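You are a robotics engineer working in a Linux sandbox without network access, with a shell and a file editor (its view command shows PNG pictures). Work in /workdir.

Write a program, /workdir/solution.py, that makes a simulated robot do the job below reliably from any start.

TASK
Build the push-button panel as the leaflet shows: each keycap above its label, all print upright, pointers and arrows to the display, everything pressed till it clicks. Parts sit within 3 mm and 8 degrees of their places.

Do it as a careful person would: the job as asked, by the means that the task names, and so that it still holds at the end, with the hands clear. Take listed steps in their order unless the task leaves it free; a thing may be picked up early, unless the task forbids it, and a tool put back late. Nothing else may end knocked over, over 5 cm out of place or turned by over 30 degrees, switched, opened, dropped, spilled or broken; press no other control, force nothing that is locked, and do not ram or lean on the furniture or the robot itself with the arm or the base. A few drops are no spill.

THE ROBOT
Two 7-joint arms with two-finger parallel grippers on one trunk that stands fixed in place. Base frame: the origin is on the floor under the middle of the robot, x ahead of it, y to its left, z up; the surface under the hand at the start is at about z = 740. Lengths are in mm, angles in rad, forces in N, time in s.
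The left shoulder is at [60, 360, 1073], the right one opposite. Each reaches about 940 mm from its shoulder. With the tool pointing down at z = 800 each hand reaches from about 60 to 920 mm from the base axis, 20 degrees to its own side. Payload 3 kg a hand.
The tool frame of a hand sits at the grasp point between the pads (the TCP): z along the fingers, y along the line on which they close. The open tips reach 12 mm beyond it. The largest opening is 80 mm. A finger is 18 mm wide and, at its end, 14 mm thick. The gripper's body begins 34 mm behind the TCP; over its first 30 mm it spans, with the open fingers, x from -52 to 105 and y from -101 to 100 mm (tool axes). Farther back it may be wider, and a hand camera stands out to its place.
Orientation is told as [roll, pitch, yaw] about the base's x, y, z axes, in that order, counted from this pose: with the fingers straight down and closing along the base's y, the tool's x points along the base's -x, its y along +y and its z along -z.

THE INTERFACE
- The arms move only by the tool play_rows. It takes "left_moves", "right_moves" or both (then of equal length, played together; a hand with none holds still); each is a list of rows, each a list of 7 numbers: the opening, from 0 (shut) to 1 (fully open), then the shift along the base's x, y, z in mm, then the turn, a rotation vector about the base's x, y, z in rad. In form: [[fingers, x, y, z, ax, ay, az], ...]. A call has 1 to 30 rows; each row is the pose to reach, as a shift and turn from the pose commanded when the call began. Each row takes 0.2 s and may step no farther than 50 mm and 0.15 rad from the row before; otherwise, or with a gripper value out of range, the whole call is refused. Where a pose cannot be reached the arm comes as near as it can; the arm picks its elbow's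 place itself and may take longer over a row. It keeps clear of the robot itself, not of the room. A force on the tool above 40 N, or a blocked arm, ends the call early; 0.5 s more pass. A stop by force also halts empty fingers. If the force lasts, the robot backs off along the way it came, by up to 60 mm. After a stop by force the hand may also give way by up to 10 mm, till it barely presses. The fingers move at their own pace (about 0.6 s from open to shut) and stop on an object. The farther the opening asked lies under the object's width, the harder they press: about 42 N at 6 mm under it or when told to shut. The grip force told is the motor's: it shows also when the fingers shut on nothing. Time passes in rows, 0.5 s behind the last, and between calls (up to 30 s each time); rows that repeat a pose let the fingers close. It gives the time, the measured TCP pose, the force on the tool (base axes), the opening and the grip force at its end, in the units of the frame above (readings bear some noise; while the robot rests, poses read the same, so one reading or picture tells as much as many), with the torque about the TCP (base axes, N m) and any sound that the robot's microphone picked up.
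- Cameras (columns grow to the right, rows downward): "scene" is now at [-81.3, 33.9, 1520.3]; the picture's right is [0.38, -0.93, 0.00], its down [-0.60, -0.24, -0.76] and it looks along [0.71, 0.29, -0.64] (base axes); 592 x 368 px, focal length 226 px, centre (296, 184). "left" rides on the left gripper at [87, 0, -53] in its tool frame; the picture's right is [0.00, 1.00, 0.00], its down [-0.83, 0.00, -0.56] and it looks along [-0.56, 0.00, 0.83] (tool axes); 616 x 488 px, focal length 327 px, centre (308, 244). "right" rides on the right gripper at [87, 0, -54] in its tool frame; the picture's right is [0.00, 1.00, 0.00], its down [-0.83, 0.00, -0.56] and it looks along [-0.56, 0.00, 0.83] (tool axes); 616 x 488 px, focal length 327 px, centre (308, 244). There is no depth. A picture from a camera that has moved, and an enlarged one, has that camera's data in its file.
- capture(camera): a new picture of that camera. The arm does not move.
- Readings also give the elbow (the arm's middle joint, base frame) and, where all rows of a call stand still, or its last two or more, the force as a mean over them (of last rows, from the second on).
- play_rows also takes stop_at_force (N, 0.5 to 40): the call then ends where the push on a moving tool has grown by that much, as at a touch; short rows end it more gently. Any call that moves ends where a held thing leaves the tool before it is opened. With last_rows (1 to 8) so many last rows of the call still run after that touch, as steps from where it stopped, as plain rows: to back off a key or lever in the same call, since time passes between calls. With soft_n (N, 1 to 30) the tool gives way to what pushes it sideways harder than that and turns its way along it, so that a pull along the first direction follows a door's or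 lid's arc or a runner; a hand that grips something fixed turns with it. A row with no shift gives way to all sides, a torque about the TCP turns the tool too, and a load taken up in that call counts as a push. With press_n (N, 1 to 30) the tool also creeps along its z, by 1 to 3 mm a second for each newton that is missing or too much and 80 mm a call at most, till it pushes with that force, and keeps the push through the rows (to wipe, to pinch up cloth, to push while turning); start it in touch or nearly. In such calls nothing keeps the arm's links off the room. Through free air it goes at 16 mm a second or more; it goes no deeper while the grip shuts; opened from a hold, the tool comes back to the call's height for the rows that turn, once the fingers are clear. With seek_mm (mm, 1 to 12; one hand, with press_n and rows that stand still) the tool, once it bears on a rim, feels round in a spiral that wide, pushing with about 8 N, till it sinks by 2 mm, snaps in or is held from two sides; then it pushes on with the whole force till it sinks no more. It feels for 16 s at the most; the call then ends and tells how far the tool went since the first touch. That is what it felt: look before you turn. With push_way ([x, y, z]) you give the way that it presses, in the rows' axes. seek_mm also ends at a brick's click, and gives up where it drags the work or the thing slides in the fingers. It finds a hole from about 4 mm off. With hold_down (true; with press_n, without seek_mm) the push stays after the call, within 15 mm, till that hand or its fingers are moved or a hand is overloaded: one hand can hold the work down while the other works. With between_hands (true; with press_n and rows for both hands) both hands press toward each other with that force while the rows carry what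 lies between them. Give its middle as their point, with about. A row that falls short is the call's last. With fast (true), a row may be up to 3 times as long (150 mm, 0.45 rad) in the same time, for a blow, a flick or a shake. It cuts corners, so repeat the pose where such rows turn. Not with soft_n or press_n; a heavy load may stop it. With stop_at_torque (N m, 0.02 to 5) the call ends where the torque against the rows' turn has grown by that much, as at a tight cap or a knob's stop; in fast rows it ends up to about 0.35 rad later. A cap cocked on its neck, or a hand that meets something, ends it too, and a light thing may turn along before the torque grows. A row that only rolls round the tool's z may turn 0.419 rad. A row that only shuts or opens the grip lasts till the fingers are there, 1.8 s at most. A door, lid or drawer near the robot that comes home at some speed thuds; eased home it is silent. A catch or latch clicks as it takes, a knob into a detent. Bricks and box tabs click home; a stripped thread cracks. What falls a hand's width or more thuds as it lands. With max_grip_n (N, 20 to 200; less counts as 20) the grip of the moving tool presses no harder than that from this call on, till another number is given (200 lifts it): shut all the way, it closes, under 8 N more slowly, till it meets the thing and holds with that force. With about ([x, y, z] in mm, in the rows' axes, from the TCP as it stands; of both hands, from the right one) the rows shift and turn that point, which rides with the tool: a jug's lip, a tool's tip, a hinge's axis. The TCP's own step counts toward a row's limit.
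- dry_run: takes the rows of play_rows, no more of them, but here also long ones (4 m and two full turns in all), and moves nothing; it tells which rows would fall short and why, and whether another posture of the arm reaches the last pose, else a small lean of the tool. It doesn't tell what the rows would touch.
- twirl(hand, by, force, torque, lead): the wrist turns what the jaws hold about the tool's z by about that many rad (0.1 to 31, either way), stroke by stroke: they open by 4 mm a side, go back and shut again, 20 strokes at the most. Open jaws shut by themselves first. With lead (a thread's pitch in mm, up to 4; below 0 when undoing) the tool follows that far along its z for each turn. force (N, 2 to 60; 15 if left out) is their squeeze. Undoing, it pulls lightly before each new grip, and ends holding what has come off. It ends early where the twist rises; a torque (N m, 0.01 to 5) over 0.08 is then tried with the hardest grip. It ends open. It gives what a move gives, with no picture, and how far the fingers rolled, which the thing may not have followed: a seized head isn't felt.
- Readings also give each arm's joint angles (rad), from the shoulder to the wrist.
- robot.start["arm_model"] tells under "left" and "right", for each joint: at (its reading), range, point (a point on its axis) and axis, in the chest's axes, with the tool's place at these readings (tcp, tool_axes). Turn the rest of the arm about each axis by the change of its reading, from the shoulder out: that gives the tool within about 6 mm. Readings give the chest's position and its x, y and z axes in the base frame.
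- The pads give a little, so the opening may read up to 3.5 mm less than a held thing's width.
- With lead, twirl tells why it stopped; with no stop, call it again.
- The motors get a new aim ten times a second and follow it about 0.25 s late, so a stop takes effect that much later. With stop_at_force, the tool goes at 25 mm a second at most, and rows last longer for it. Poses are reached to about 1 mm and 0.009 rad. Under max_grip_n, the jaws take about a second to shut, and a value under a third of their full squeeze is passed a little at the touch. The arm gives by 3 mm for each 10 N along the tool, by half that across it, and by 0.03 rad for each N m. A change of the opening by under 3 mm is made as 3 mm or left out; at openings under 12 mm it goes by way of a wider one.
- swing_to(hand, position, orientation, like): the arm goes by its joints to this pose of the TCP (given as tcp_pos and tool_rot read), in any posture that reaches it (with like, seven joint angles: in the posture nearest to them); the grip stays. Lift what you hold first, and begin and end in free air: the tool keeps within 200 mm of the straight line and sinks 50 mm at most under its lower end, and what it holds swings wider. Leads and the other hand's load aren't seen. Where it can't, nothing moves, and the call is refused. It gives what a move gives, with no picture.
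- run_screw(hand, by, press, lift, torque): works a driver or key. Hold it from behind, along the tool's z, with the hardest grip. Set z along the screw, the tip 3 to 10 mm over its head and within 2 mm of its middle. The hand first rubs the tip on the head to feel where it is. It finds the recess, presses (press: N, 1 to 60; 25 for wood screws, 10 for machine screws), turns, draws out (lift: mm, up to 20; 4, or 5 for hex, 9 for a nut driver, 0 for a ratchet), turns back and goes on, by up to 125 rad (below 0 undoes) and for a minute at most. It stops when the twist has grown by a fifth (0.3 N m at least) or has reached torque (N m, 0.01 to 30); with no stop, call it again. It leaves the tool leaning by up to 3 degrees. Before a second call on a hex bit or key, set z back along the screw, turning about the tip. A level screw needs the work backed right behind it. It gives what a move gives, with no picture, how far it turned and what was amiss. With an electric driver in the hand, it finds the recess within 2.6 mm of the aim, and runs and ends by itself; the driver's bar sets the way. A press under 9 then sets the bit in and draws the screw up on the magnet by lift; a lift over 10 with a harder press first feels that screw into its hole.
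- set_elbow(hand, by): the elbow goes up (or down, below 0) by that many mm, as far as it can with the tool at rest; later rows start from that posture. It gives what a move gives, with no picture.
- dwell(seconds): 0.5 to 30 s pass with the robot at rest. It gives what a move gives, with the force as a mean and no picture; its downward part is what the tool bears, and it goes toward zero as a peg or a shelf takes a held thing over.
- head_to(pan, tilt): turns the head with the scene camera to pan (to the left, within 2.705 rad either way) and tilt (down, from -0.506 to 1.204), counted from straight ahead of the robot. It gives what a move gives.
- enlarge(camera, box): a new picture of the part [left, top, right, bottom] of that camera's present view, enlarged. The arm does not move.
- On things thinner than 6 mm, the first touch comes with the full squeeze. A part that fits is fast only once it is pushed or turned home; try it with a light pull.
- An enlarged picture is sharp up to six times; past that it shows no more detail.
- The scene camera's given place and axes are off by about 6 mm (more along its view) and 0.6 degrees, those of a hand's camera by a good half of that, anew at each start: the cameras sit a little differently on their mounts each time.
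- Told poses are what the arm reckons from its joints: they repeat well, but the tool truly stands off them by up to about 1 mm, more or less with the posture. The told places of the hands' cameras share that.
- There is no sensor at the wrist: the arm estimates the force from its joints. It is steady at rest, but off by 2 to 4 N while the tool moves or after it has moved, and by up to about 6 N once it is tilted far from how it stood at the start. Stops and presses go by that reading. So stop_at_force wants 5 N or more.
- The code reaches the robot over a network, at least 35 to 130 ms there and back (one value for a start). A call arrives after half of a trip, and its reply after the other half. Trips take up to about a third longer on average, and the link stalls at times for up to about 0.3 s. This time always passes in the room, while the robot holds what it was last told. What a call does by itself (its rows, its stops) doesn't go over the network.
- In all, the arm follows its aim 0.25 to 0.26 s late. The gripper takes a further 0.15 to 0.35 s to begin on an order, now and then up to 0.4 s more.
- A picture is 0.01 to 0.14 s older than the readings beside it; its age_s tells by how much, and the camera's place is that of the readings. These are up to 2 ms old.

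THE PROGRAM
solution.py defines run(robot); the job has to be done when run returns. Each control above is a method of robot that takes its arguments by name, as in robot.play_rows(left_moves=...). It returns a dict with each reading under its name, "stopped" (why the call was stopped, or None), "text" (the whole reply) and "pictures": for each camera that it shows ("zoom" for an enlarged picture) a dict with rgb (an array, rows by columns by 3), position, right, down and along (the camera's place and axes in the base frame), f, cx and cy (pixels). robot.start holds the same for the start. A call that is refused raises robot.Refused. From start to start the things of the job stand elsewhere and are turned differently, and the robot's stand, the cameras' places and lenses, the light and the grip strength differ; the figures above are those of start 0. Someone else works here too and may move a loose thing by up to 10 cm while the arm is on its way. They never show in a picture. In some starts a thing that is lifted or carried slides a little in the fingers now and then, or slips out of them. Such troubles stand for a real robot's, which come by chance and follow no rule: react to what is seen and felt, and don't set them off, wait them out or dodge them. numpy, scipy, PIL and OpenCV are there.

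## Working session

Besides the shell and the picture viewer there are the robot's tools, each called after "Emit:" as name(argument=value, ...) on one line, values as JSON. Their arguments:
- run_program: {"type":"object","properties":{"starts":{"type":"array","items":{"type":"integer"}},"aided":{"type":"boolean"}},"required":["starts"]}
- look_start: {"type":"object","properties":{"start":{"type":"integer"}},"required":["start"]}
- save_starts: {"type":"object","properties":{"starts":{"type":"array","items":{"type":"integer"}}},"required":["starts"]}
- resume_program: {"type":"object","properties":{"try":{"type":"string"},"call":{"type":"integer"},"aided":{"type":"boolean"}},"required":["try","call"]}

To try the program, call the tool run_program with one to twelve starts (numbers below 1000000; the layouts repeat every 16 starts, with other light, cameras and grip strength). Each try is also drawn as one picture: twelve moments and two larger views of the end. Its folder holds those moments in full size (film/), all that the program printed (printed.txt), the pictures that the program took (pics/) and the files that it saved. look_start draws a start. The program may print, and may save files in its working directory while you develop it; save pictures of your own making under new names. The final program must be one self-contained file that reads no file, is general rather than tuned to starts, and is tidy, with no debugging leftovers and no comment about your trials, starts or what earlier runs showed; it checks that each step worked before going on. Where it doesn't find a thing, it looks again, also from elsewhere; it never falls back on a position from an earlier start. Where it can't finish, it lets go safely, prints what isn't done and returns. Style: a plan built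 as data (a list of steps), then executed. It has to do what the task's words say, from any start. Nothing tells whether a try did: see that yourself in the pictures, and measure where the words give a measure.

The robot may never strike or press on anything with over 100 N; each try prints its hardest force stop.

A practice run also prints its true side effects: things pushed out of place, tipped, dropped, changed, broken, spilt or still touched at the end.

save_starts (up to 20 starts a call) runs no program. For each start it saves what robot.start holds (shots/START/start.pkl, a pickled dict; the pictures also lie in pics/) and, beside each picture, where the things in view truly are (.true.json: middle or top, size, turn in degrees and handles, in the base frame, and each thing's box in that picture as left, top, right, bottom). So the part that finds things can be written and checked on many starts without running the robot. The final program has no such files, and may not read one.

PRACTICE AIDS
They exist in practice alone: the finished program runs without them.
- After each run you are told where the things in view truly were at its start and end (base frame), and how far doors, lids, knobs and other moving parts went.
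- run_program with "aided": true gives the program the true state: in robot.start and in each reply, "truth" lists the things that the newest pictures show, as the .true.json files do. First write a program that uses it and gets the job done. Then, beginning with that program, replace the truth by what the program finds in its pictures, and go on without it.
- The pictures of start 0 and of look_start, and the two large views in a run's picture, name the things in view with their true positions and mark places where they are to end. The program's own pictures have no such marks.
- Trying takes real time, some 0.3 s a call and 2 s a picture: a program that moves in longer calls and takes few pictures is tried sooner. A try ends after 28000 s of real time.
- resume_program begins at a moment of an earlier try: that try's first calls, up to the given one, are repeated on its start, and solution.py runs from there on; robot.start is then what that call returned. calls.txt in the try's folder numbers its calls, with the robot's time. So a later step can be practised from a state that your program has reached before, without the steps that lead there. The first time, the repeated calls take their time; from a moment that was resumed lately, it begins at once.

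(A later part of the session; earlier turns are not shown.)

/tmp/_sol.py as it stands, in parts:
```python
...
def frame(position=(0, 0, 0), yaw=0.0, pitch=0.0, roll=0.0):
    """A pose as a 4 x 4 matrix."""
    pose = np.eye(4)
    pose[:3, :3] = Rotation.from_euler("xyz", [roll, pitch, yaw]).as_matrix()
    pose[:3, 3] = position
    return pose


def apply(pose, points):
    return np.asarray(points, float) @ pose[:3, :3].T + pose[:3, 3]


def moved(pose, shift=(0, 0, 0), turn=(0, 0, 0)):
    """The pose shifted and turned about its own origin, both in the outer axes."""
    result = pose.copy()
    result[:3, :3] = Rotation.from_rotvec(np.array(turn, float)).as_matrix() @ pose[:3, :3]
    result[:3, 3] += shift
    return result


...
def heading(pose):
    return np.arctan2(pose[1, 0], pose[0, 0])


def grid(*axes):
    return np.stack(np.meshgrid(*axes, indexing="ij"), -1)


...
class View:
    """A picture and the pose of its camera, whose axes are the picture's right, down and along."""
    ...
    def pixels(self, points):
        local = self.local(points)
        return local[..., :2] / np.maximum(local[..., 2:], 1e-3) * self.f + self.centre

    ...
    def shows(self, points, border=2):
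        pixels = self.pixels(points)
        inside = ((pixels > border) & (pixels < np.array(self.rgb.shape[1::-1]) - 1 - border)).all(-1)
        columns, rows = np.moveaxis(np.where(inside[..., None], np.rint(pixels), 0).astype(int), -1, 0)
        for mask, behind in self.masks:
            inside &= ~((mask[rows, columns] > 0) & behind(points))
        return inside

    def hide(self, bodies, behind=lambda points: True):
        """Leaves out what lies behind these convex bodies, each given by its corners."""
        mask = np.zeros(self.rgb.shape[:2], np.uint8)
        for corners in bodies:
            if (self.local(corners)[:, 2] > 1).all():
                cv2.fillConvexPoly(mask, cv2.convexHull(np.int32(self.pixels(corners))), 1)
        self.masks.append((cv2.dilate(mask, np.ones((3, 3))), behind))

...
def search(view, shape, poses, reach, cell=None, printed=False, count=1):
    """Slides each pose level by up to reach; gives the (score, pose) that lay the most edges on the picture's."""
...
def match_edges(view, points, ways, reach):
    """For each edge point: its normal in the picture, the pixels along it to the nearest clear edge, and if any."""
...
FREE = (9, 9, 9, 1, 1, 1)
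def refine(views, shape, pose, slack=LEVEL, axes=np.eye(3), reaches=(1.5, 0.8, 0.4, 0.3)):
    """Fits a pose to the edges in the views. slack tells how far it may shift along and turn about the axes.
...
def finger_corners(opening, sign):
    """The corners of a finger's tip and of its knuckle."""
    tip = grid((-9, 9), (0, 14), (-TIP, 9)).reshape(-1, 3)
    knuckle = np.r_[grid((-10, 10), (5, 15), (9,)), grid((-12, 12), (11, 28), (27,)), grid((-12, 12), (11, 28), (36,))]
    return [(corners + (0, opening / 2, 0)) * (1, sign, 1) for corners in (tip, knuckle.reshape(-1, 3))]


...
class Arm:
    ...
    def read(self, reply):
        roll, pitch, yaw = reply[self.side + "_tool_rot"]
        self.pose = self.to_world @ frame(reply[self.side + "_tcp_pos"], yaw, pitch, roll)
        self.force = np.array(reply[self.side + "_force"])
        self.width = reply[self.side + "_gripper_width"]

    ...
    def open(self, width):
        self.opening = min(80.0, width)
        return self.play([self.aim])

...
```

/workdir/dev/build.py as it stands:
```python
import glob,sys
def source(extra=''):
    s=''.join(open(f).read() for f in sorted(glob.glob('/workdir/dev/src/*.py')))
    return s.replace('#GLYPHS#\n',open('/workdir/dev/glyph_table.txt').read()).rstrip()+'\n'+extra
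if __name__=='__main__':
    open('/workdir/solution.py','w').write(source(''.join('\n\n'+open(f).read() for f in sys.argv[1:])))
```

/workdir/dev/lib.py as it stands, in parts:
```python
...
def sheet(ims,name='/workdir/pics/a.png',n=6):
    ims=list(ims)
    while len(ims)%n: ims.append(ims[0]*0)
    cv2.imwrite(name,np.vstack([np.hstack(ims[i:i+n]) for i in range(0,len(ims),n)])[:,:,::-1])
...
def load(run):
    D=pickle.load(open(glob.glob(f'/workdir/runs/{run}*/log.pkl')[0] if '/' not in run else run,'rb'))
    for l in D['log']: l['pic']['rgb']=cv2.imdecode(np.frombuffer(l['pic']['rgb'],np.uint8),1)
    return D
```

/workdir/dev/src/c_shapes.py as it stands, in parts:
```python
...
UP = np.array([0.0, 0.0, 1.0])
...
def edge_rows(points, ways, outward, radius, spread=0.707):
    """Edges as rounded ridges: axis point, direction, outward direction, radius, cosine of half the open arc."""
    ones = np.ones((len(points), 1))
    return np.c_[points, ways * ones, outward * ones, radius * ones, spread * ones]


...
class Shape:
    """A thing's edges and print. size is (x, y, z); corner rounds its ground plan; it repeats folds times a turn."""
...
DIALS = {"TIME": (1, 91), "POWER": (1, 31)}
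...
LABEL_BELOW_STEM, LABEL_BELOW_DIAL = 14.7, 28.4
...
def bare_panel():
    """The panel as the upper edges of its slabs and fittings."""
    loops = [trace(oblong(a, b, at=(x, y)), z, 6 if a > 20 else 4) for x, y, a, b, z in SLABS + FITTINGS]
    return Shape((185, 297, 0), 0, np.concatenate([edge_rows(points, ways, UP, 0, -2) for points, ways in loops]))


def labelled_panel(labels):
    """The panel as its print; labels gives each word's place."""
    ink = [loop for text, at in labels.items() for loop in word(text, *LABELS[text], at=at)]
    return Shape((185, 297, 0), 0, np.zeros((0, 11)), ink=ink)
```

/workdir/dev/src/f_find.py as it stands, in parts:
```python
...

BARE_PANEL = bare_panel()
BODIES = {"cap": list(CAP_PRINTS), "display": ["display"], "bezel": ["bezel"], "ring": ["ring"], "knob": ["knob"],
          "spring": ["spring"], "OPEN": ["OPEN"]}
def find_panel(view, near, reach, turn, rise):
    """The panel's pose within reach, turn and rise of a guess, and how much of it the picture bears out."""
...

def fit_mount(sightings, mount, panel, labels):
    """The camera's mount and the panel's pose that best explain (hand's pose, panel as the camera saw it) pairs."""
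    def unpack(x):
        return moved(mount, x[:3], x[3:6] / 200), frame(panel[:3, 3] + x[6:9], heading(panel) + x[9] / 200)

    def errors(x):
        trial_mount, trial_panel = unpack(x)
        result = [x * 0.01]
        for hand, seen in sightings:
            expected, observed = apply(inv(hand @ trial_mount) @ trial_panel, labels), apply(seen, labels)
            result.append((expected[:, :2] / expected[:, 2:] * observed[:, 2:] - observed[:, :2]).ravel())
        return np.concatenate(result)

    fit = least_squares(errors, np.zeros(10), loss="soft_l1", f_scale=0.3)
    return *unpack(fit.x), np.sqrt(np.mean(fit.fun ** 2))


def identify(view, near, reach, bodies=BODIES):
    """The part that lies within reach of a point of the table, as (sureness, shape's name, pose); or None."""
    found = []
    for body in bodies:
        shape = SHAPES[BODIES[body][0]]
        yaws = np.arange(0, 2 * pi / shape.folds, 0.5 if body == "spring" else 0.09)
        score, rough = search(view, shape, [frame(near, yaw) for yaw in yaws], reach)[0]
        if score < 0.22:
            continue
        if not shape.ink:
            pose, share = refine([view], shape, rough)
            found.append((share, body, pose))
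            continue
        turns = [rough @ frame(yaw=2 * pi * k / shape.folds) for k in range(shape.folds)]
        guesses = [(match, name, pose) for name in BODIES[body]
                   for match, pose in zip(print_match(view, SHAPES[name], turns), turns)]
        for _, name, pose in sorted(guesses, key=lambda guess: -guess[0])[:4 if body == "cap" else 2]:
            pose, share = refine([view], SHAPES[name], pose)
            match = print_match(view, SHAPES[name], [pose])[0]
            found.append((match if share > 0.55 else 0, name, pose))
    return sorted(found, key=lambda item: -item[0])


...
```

View /workdir/pics/a.png

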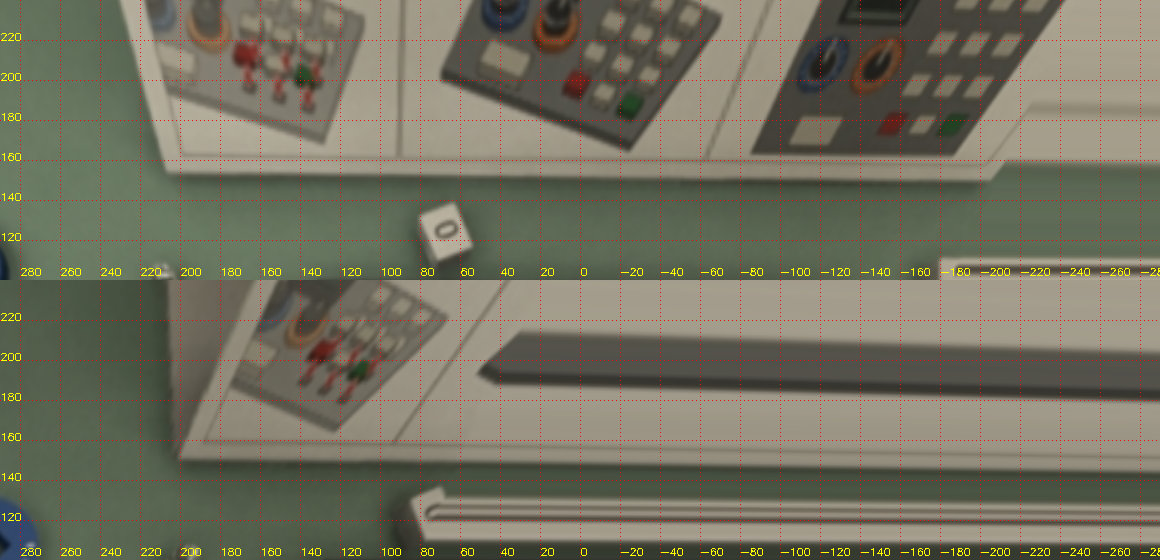

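```bash
cd /workdir; python - <<'EOF'
s=open('dev/src/f_find.py').read()
a=s.index('def fit_mount'); b=s.index('def identify')
s=s[:a]+'''def fit_mount(sightings, mount, panel):
    """The camera's mount and the panel's pose that best explain (hand's pose, panel as the camera saw it) pairs."""
    corners = grid((-60, 45), (-100, 100), [0]).reshape(-1, 3)
    doubt = np.array([5, 5, 5, 0.01, 0.01, 0.01, 20, 20, 2, 0.03])

    def unpack(x):
        x = x * doubt
        return moved(mount, x[:3], x[3:6]), frame(panel[:3, 3] + x[6:9], heading(panel) + x[9])

    def errors(x):
        trial_mount, trial_panel = unpack(x)
        result = [x]
        for hand, seen in sightings:
            expected, observed = apply(inv(hand @ trial_mount) @ trial_panel, corners), apply(seen, corners)
            result.append((expected[:, :2] / expected[:, 2:] * observed[:, 2:] - observed[:, :2]).ravel() / 0.3)
        return np.concatenate(result)

    fit = least_squares(errors, np.zeros(10), loss="soft_l1", f_scale=2)
    return *unpack(fit.x), 0.3 * np.sqrt(np.mean(fit.fun[10:] ** 2))


def find_leaflet(view, near):
    """The pose of a standing leaflet's foot near a guess, and how much of it the picture bears out."""
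    _, pose = search(view, LEAFLET_FOOT, [moved(near, turn=UP * yaw) for yaw in np.arange(-0.15, 0.15, 0.01)], 45, 2.0)[0]
    return refine([view], LEAFLET_FOOT, pose, reaches=(3, 2, 1))


'''+s[b:]
s=s.replace('BARE_PANEL = bare_panel()\n','BARE_PANEL, LEAFLET_FOOT = bare_panel(), leaflet_foot()\n')
open('dev/src/f_find.py','w').write(s)
s=open('dev/src/c_shapes.py').read()
s+='''# A leaflet stands on a wedge; its origin is the middle of its foot. Two of them stand about here, seen from the panel.
LEAFLET_WIDTH, LEAFLET_LENGTH, LEAFLET_LEAN = 420, 297, np.radians(30)
LEAFLET_PLACES = [(155, 0), (155, -710)]


def leaflet_foot():
    """The lower end of a leaflet: the edges of its sheet."""
    slope = np.array([np.sin(LEAFLET_LEAN), 0, np.cos(LEAFLET_LEAN)])
    across = np.outer(np.arange(-0.49, 0.5, 0.02), (0, LEAFLET_WIDTH, 0))
    sides = [np.outer(np.arange(3, 60, 3), slope) + (0, sign * LEAFLET_WIDTH / 2, 0) for sign in (1, -1)]
    edges = [edge_rows(across, (0, 1, 0), UP, 0, -2)] + [edge_rows(side, slope, UP, 0, -2) for side in sides]
    return Shape((0, LEAFLET_WIDTH, 0), 0, np.concatenate(edges))


'''
open('dev/src/c_shapes.py','w').write(s)
EOF
cat > dev/t6.py <<'EOF'
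from lib import *
D=load('010'); ims=[]; stems=D['stems']
places = {text: (x - LABEL_BELOW_STEM, y) for text, (x, y) in stems.items()}
places.update({text: (x - LABEL_BELOW_DIAL, y) for text, (x, y) in DIALS.items()})
LP=labelled_panel(places); G=[]; M={}
for side in ('left','right'):
    C=[l for l in D['log'] if l['tag']=='cal' and l['side']==side]; m0=mount=C[0]['mount']; p0=panel=frame((720,50,760)); S=[]
    for l in C:
        t=time.time(); v=View(l['pic'],l['pose']@mount); v.hide([apply(l['pose'],c) for sg in (1,-1) for c in finger_corners(80,sg)])
        p,sh=find_panel(v,panel,45 if not S else 16,.04 if not S else 0,16 if len(S)<3 else 4)
        p,s2=refine([v],LP,p,FREE,reaches=(1,1,.6,.4,.3)); S.append((l['pose'],inv(v.pose)@p)); G.append([v,p])
        mount,panel,e=fit_mount(S,m0,p0); print(round(sh,2),round(s2,2),mount[:3,3],panel[:3,3],round(heading(panel)*1000,1),round(e,2),round(time.time()-t,1))
    M[side]=mount,panel
SV=[l for l in D['log'] if l['tag']=='survey']
for i,k in ((3,0),(2,0),(7,0),(6,0),(6,1)):
    l=SV[i]; mount,panel=M[l['side']]; v=View(l['pic'],l['pose']@mount); v.hide([apply(l['pose'],c) for sg in (1,-1) for c in finger_corners(80,sg)])
    p,sh=find_leaflet(v,panel@frame((*LEAFLET_PLACES[k],-20))); q=inv(panel)@p; print(i,k,round(sh,2),q[:3,3],np.degrees(heading(q)))
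    im=np.uint8(v.rgb); X=np.r_[LEAFLET_FOOT.edges[:,:3],[[np.sin(LEAFLET_LEAN)*a,s*210,np.cos(LEAFLET_LEAN)*a] for a in range(60,300,10) for s in(1,-1)]]
    for q in v.pixels(apply(p,X)): cv2.circle(im,tuple(int(a*8) for a in q),8,(255,0,255),-1,cv2.LINE_AA,3)
    ims.append(im[::-1,::-1][:300])
sheet([ims[0],ims[1],ims[2],ims[4]],n=2)
EOF
python dev/t6.py
```

```text
0.63 0.97 [-85.9    0.19  51.26] [713.52  55.14 760.4 ] -5.1 0.01 0.5
0.56 0.96 [-84.23   0.15  51.69] [715.39  55.89 760.48] 4.0 0.1 0.1
0.61 0.98 [-84.37  -0.58  52.36] [714.87  54.55 760.95] -2.6 0.16 0.1
0.6 0.92 [-84.31  -0.83  52.54] [714.97  54.53 760.77] -2.5 0.32 0.1
0.64 0.93 [-84.51  -0.33  52.33] [714.73  54.85 760.86] -2.7 0.35 0.1
0.6 0.94 [-84.88  -0.23  51.55] [714.54  54.83 760.16] -0.8 0.53 0.1
0.57 0.96 [-84.69  -0.13  51.64] [714.6   54.87 760.19] -1.2 0.51 0.1
0.62 0.9 [-82.68   0.18  59.33] [726.66  59.23 758.61] 4.2 0.06 0.5
0.57 0.94 [-94.27   0.13  56.95] [713.71  58.61 758.02] 10.8 0.13 0.1
0.79 0.69 [-95.58  -0.07  57.77] [712.69  58.65 759.04] 4.8 0.45 0.1
0.69 0.92 [-94.65  -3.04  58.36] [714.62  55.59 760.18] 6.0 0.45 0.1
0.65 0.74 [-95.97  -1.64  58.02] [714.69  55.13 759.93] 3.6 0.61 0.1
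0.61 0.88 [-95.68  -1.5   58.24] [714.75  55.18 759.86] 3.6 0.58 0.1
3 0 0.91 [153.   -12.98 -20.  ] 0.6117032697315425
2 0 1.0 [153.02 -17.95 -20.  ] 0.7694675979166306
7 0 0.98 [155.34  -7.13 -20.  ] 0.5507079748710356
6 0 1.0 [155.67 -10.68 -20.  ] 0.6606156617918029
6 1 1.0 [ 162.71 -737.74  -20.  ] -0.058204325648273214
```

View /workdir/pics/a.png

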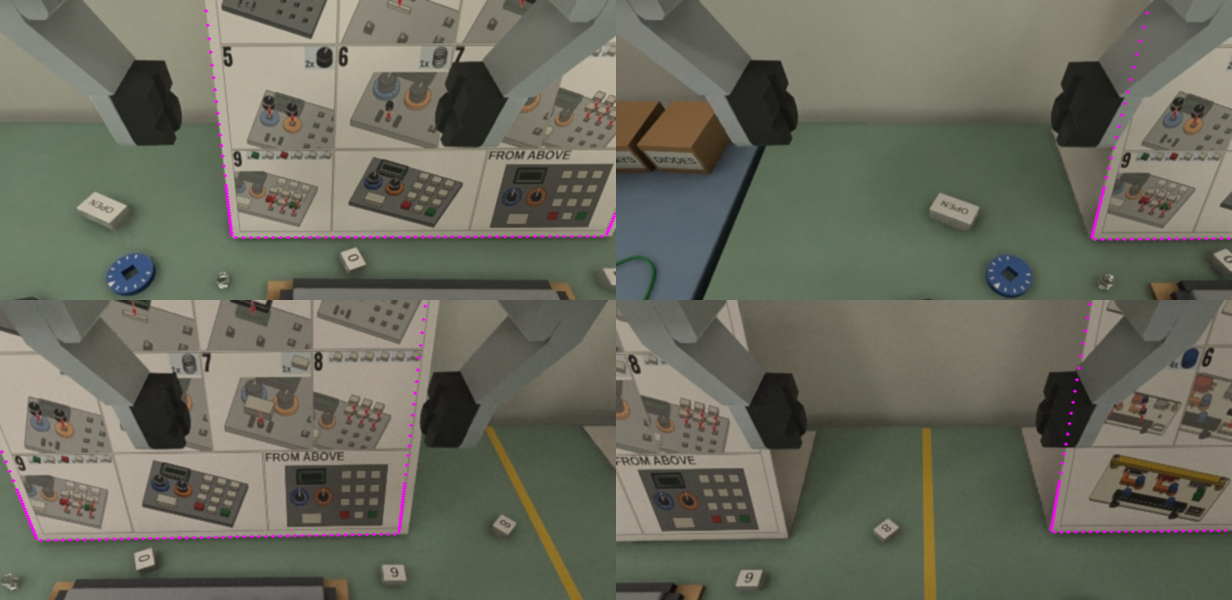

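```bash
cd /workdir; cat > dev/t7.py <<'EOF'
from lib import *
def calviews(D,side):
    stems=D['stems']; places = {text: (x - LABEL_BELOW_STEM, y) for text, (x, y) in stems.items()}
    places.update({text: (x - LABEL_BELOW_DIAL, y) for text, (x, y) in DIALS.items()}); LP=labelled_panel(places)
    C=[l for l in D['log'] if l['tag']=='cal' and l['side']==side]; m0=mount=C[0]['mount']; p0=panel=D['panels'][0]; S=[]; O=[]
    for l in C:
        v=View(l['pic'],l['pose']@mount); v.hide([apply(l['pose'],c) for sg in (1,-1) for c in finger_corners(80,sg)])
        p,sh=find_panel(v,panel,45 if not S else 16,.04 if not S else 0,16 if len(S)<3 else 4)
        p,s2=refine([v],LP,p,FREE,reaches=(1,1,.6,.4,.3,.3,.3)); S.append((l['pose'],inv(v.pose)@p)); mount,panel,e=fit_mount(S,m0,p0)
        X=apply(p,LP.marks); W=LP.mark_ways@p[:3,:3].T; s=v.shows(X); n,o,c=match_edges(v,X[s],W[s],.4)
        O.append(dict(l=l,X=LP.marks[s][c],n=n[c],uv=(v.pixels(X[s])+n*o[:,None])[c],T=S[-1][1],v=v))
    return O,mount,panel
def pr(T,X,o,df=0,k=0,dc=(0,0)):
    d=apply(T,X); q=d[:,:2]/d[:,2:]; return q*(1+k*(q**2).sum(1,keepdims=True))*o['v'].f*(1+df)+o['v'].centre+dc
if __name__=='__main__':
  D=load(sys.argv[1])
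  for side in ('left','right'):
    O,mount,panel=calviews(D,side); n=len(O)
    for name,use in (('none',[0,0,0,0]),('f',[1,0,0,0]),('f,k',[1,1,0,0]),('f,k,c',[1,1,1,1])):
        def res(x):
            m=moved(mount,x[:3],x[3:6]/200); p=frame(panel[:3,3]+x[6:9],heading(panel)+x[9]/200); z=x[10:14]*use; d=x[14:].reshape(-1,6)
            return np.concatenate([np.arcsinh(((pr(inv(moved(o['l']['pose'],e[:3],e[3:]/1000)@m)@p,o['X'],o,z[0]/100,z[1]/100,z[2:])-o['uv'])*o['n']).sum(1)/.3)*.3/.6 for o,e in zip(O,d)]+[(d/[.3,.3,.3,1,1,1]).ravel(),x[:14]*.05])
        r=least_squares(res,np.zeros(14+6*n)); d=r.x[14:].reshape(-1,6)
        print(side,name,round(r.cost,1),r.x[10:14],mount[:3,3]+r.x[:3],panel[:3,3]+r.x[6:9],round(heading(panel)*1000+r.x[9]*5,1),d.std(0))
    print(d)
EOF
python dev/t7.py 010
```

```text
left none 567.8 [ 0.  0. -0. -0.] [-84.62  -0.22  52.27] [714.61  55.02 760.77] -0.8 [0.19 0.09 0.28 1.15 0.33 0.39]
left f 567.4 [-0.17 -0.   -0.    0.  ] [-84.39  -0.22  52.04] [714.61  55.02 760.78] -0.8 [0.19 0.09 0.29 1.13 0.33 0.38]
left f,k 566.5 [ 0.    0.14  0.   -0.  ] [-84.63  -0.14  52.32] [714.61  55.   760.73] -1.2 [0.18 0.08 0.28 1.16 0.36 0.41]
left f,k,c 563.2 [-0.65  0.06 -0.25 -1.34] [-84.09  -0.31  50.8 ] [714.61  55.02 760.58] -1.0 [0.19 0.08 0.33 1.06 0.49 0.36]
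[[-0.11  0.04 -0.47  0.43 -0.09  0.08]
 [-0.06 -0.1   0.01 -0.31 -0.01 -0.55]
 [ 0.05 -0.1  -0.09 -1.03 -1.14  0.06]
 [ 0.04  0.03  0.42  1.18 -0.19  0.53]
 [-0.06 -0.05 -0.17 -0.64 -0.05 -0.55]
 [ 0.39  0.07  0.53  2.3  -1.17  0.08]
 [-0.26  0.11 -0.23  0.15 -0.84  0.11]]
right none 807.0 [ 0. -0. -0.  0.] [-93.06  -1.67  58.75] [714.66  55.89 759.66] 5.7 [0.33 0.41 0.43 1.57 0.76 0.68]
right f 806.7 [-0.24 -0.    0.   -0.  ] [-92.76  -1.68  58.4 ] [714.66  55.9  759.69] 5.8 [0.32 0.41 0.43 1.6  0.74 0.68]
right f,k 739.4 [-1.01 -1.58 -0.    0.  ] [-91.64  -0.61  56.91] [714.66  55.76 760.32] 1.9 [0.34 0.26 0.29 1.46 0.58 0.51]
right f,k,c 728.5 [ 0.31 -1.51 -0.11  3.33] [-92.81  -0.52  59.96] [714.69  55.78 760.51] 1.9 [0.33 0.24 0.38 1.24 0.7  0.61]
[[-0.64 -0.07  0.29  2.09  0.82  0.32]
 [ 0.15  0.22 -0.02 -0.35 -1.01  0.27]
 [ 0.38 -0.06 -0.81  0.49  0.6  -0.63]
 [-0.15  0.34  0.08 -0.82 -0.18 -0.52]
 [ 0.24 -0.41  0.33  1.74  0.42  0.86]
 [ 0.02 -0.02  0.12  2.44 -0.83 -0.84]]
```

```bash
cd /workdir; cat > dev/t8.py <<'EOF'
from t7 import *
D=load('010'); O,mount,panel=calviews(D,'right'); ims=[]
for o in O:
    r=((o['uv']-pr(o['T'],o['X'],o))*o['n']).sum(1); im=np.uint8(o['v'].rgb)
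    cells=np.int32(np.rint((o['X'][:,:2]+[63.7,25])/[35,36])); cells[o['X'][:,1]>0]=np.c_[np.full((o['X'][:,1]>0).sum(),9),o['X'][o['X'][:,1]>0,1]>62]
    for c in np.unique(cells,axis=0):
        s=(cells==c).all(1)
        if s.sum()>8:
            d=np.linalg.lstsq(np.c_[o['n'][s]],r[s],rcond=None)[0]; p=o['uv'][s].mean(0); cv2.arrowedLine(im,tuple(np.int32(p)),tuple(np.int32(p+d*60)),(255,0,255),2)
    ims.append(cv2.resize(im,(493,390))[::-1,::-1]); print(r.std().round(2),end=' ')
sheet(ims,n=3)
EOF
python dev/t8.py
```

```text
0.49 0.41 0.54 0.38 0.62 0.48 
```

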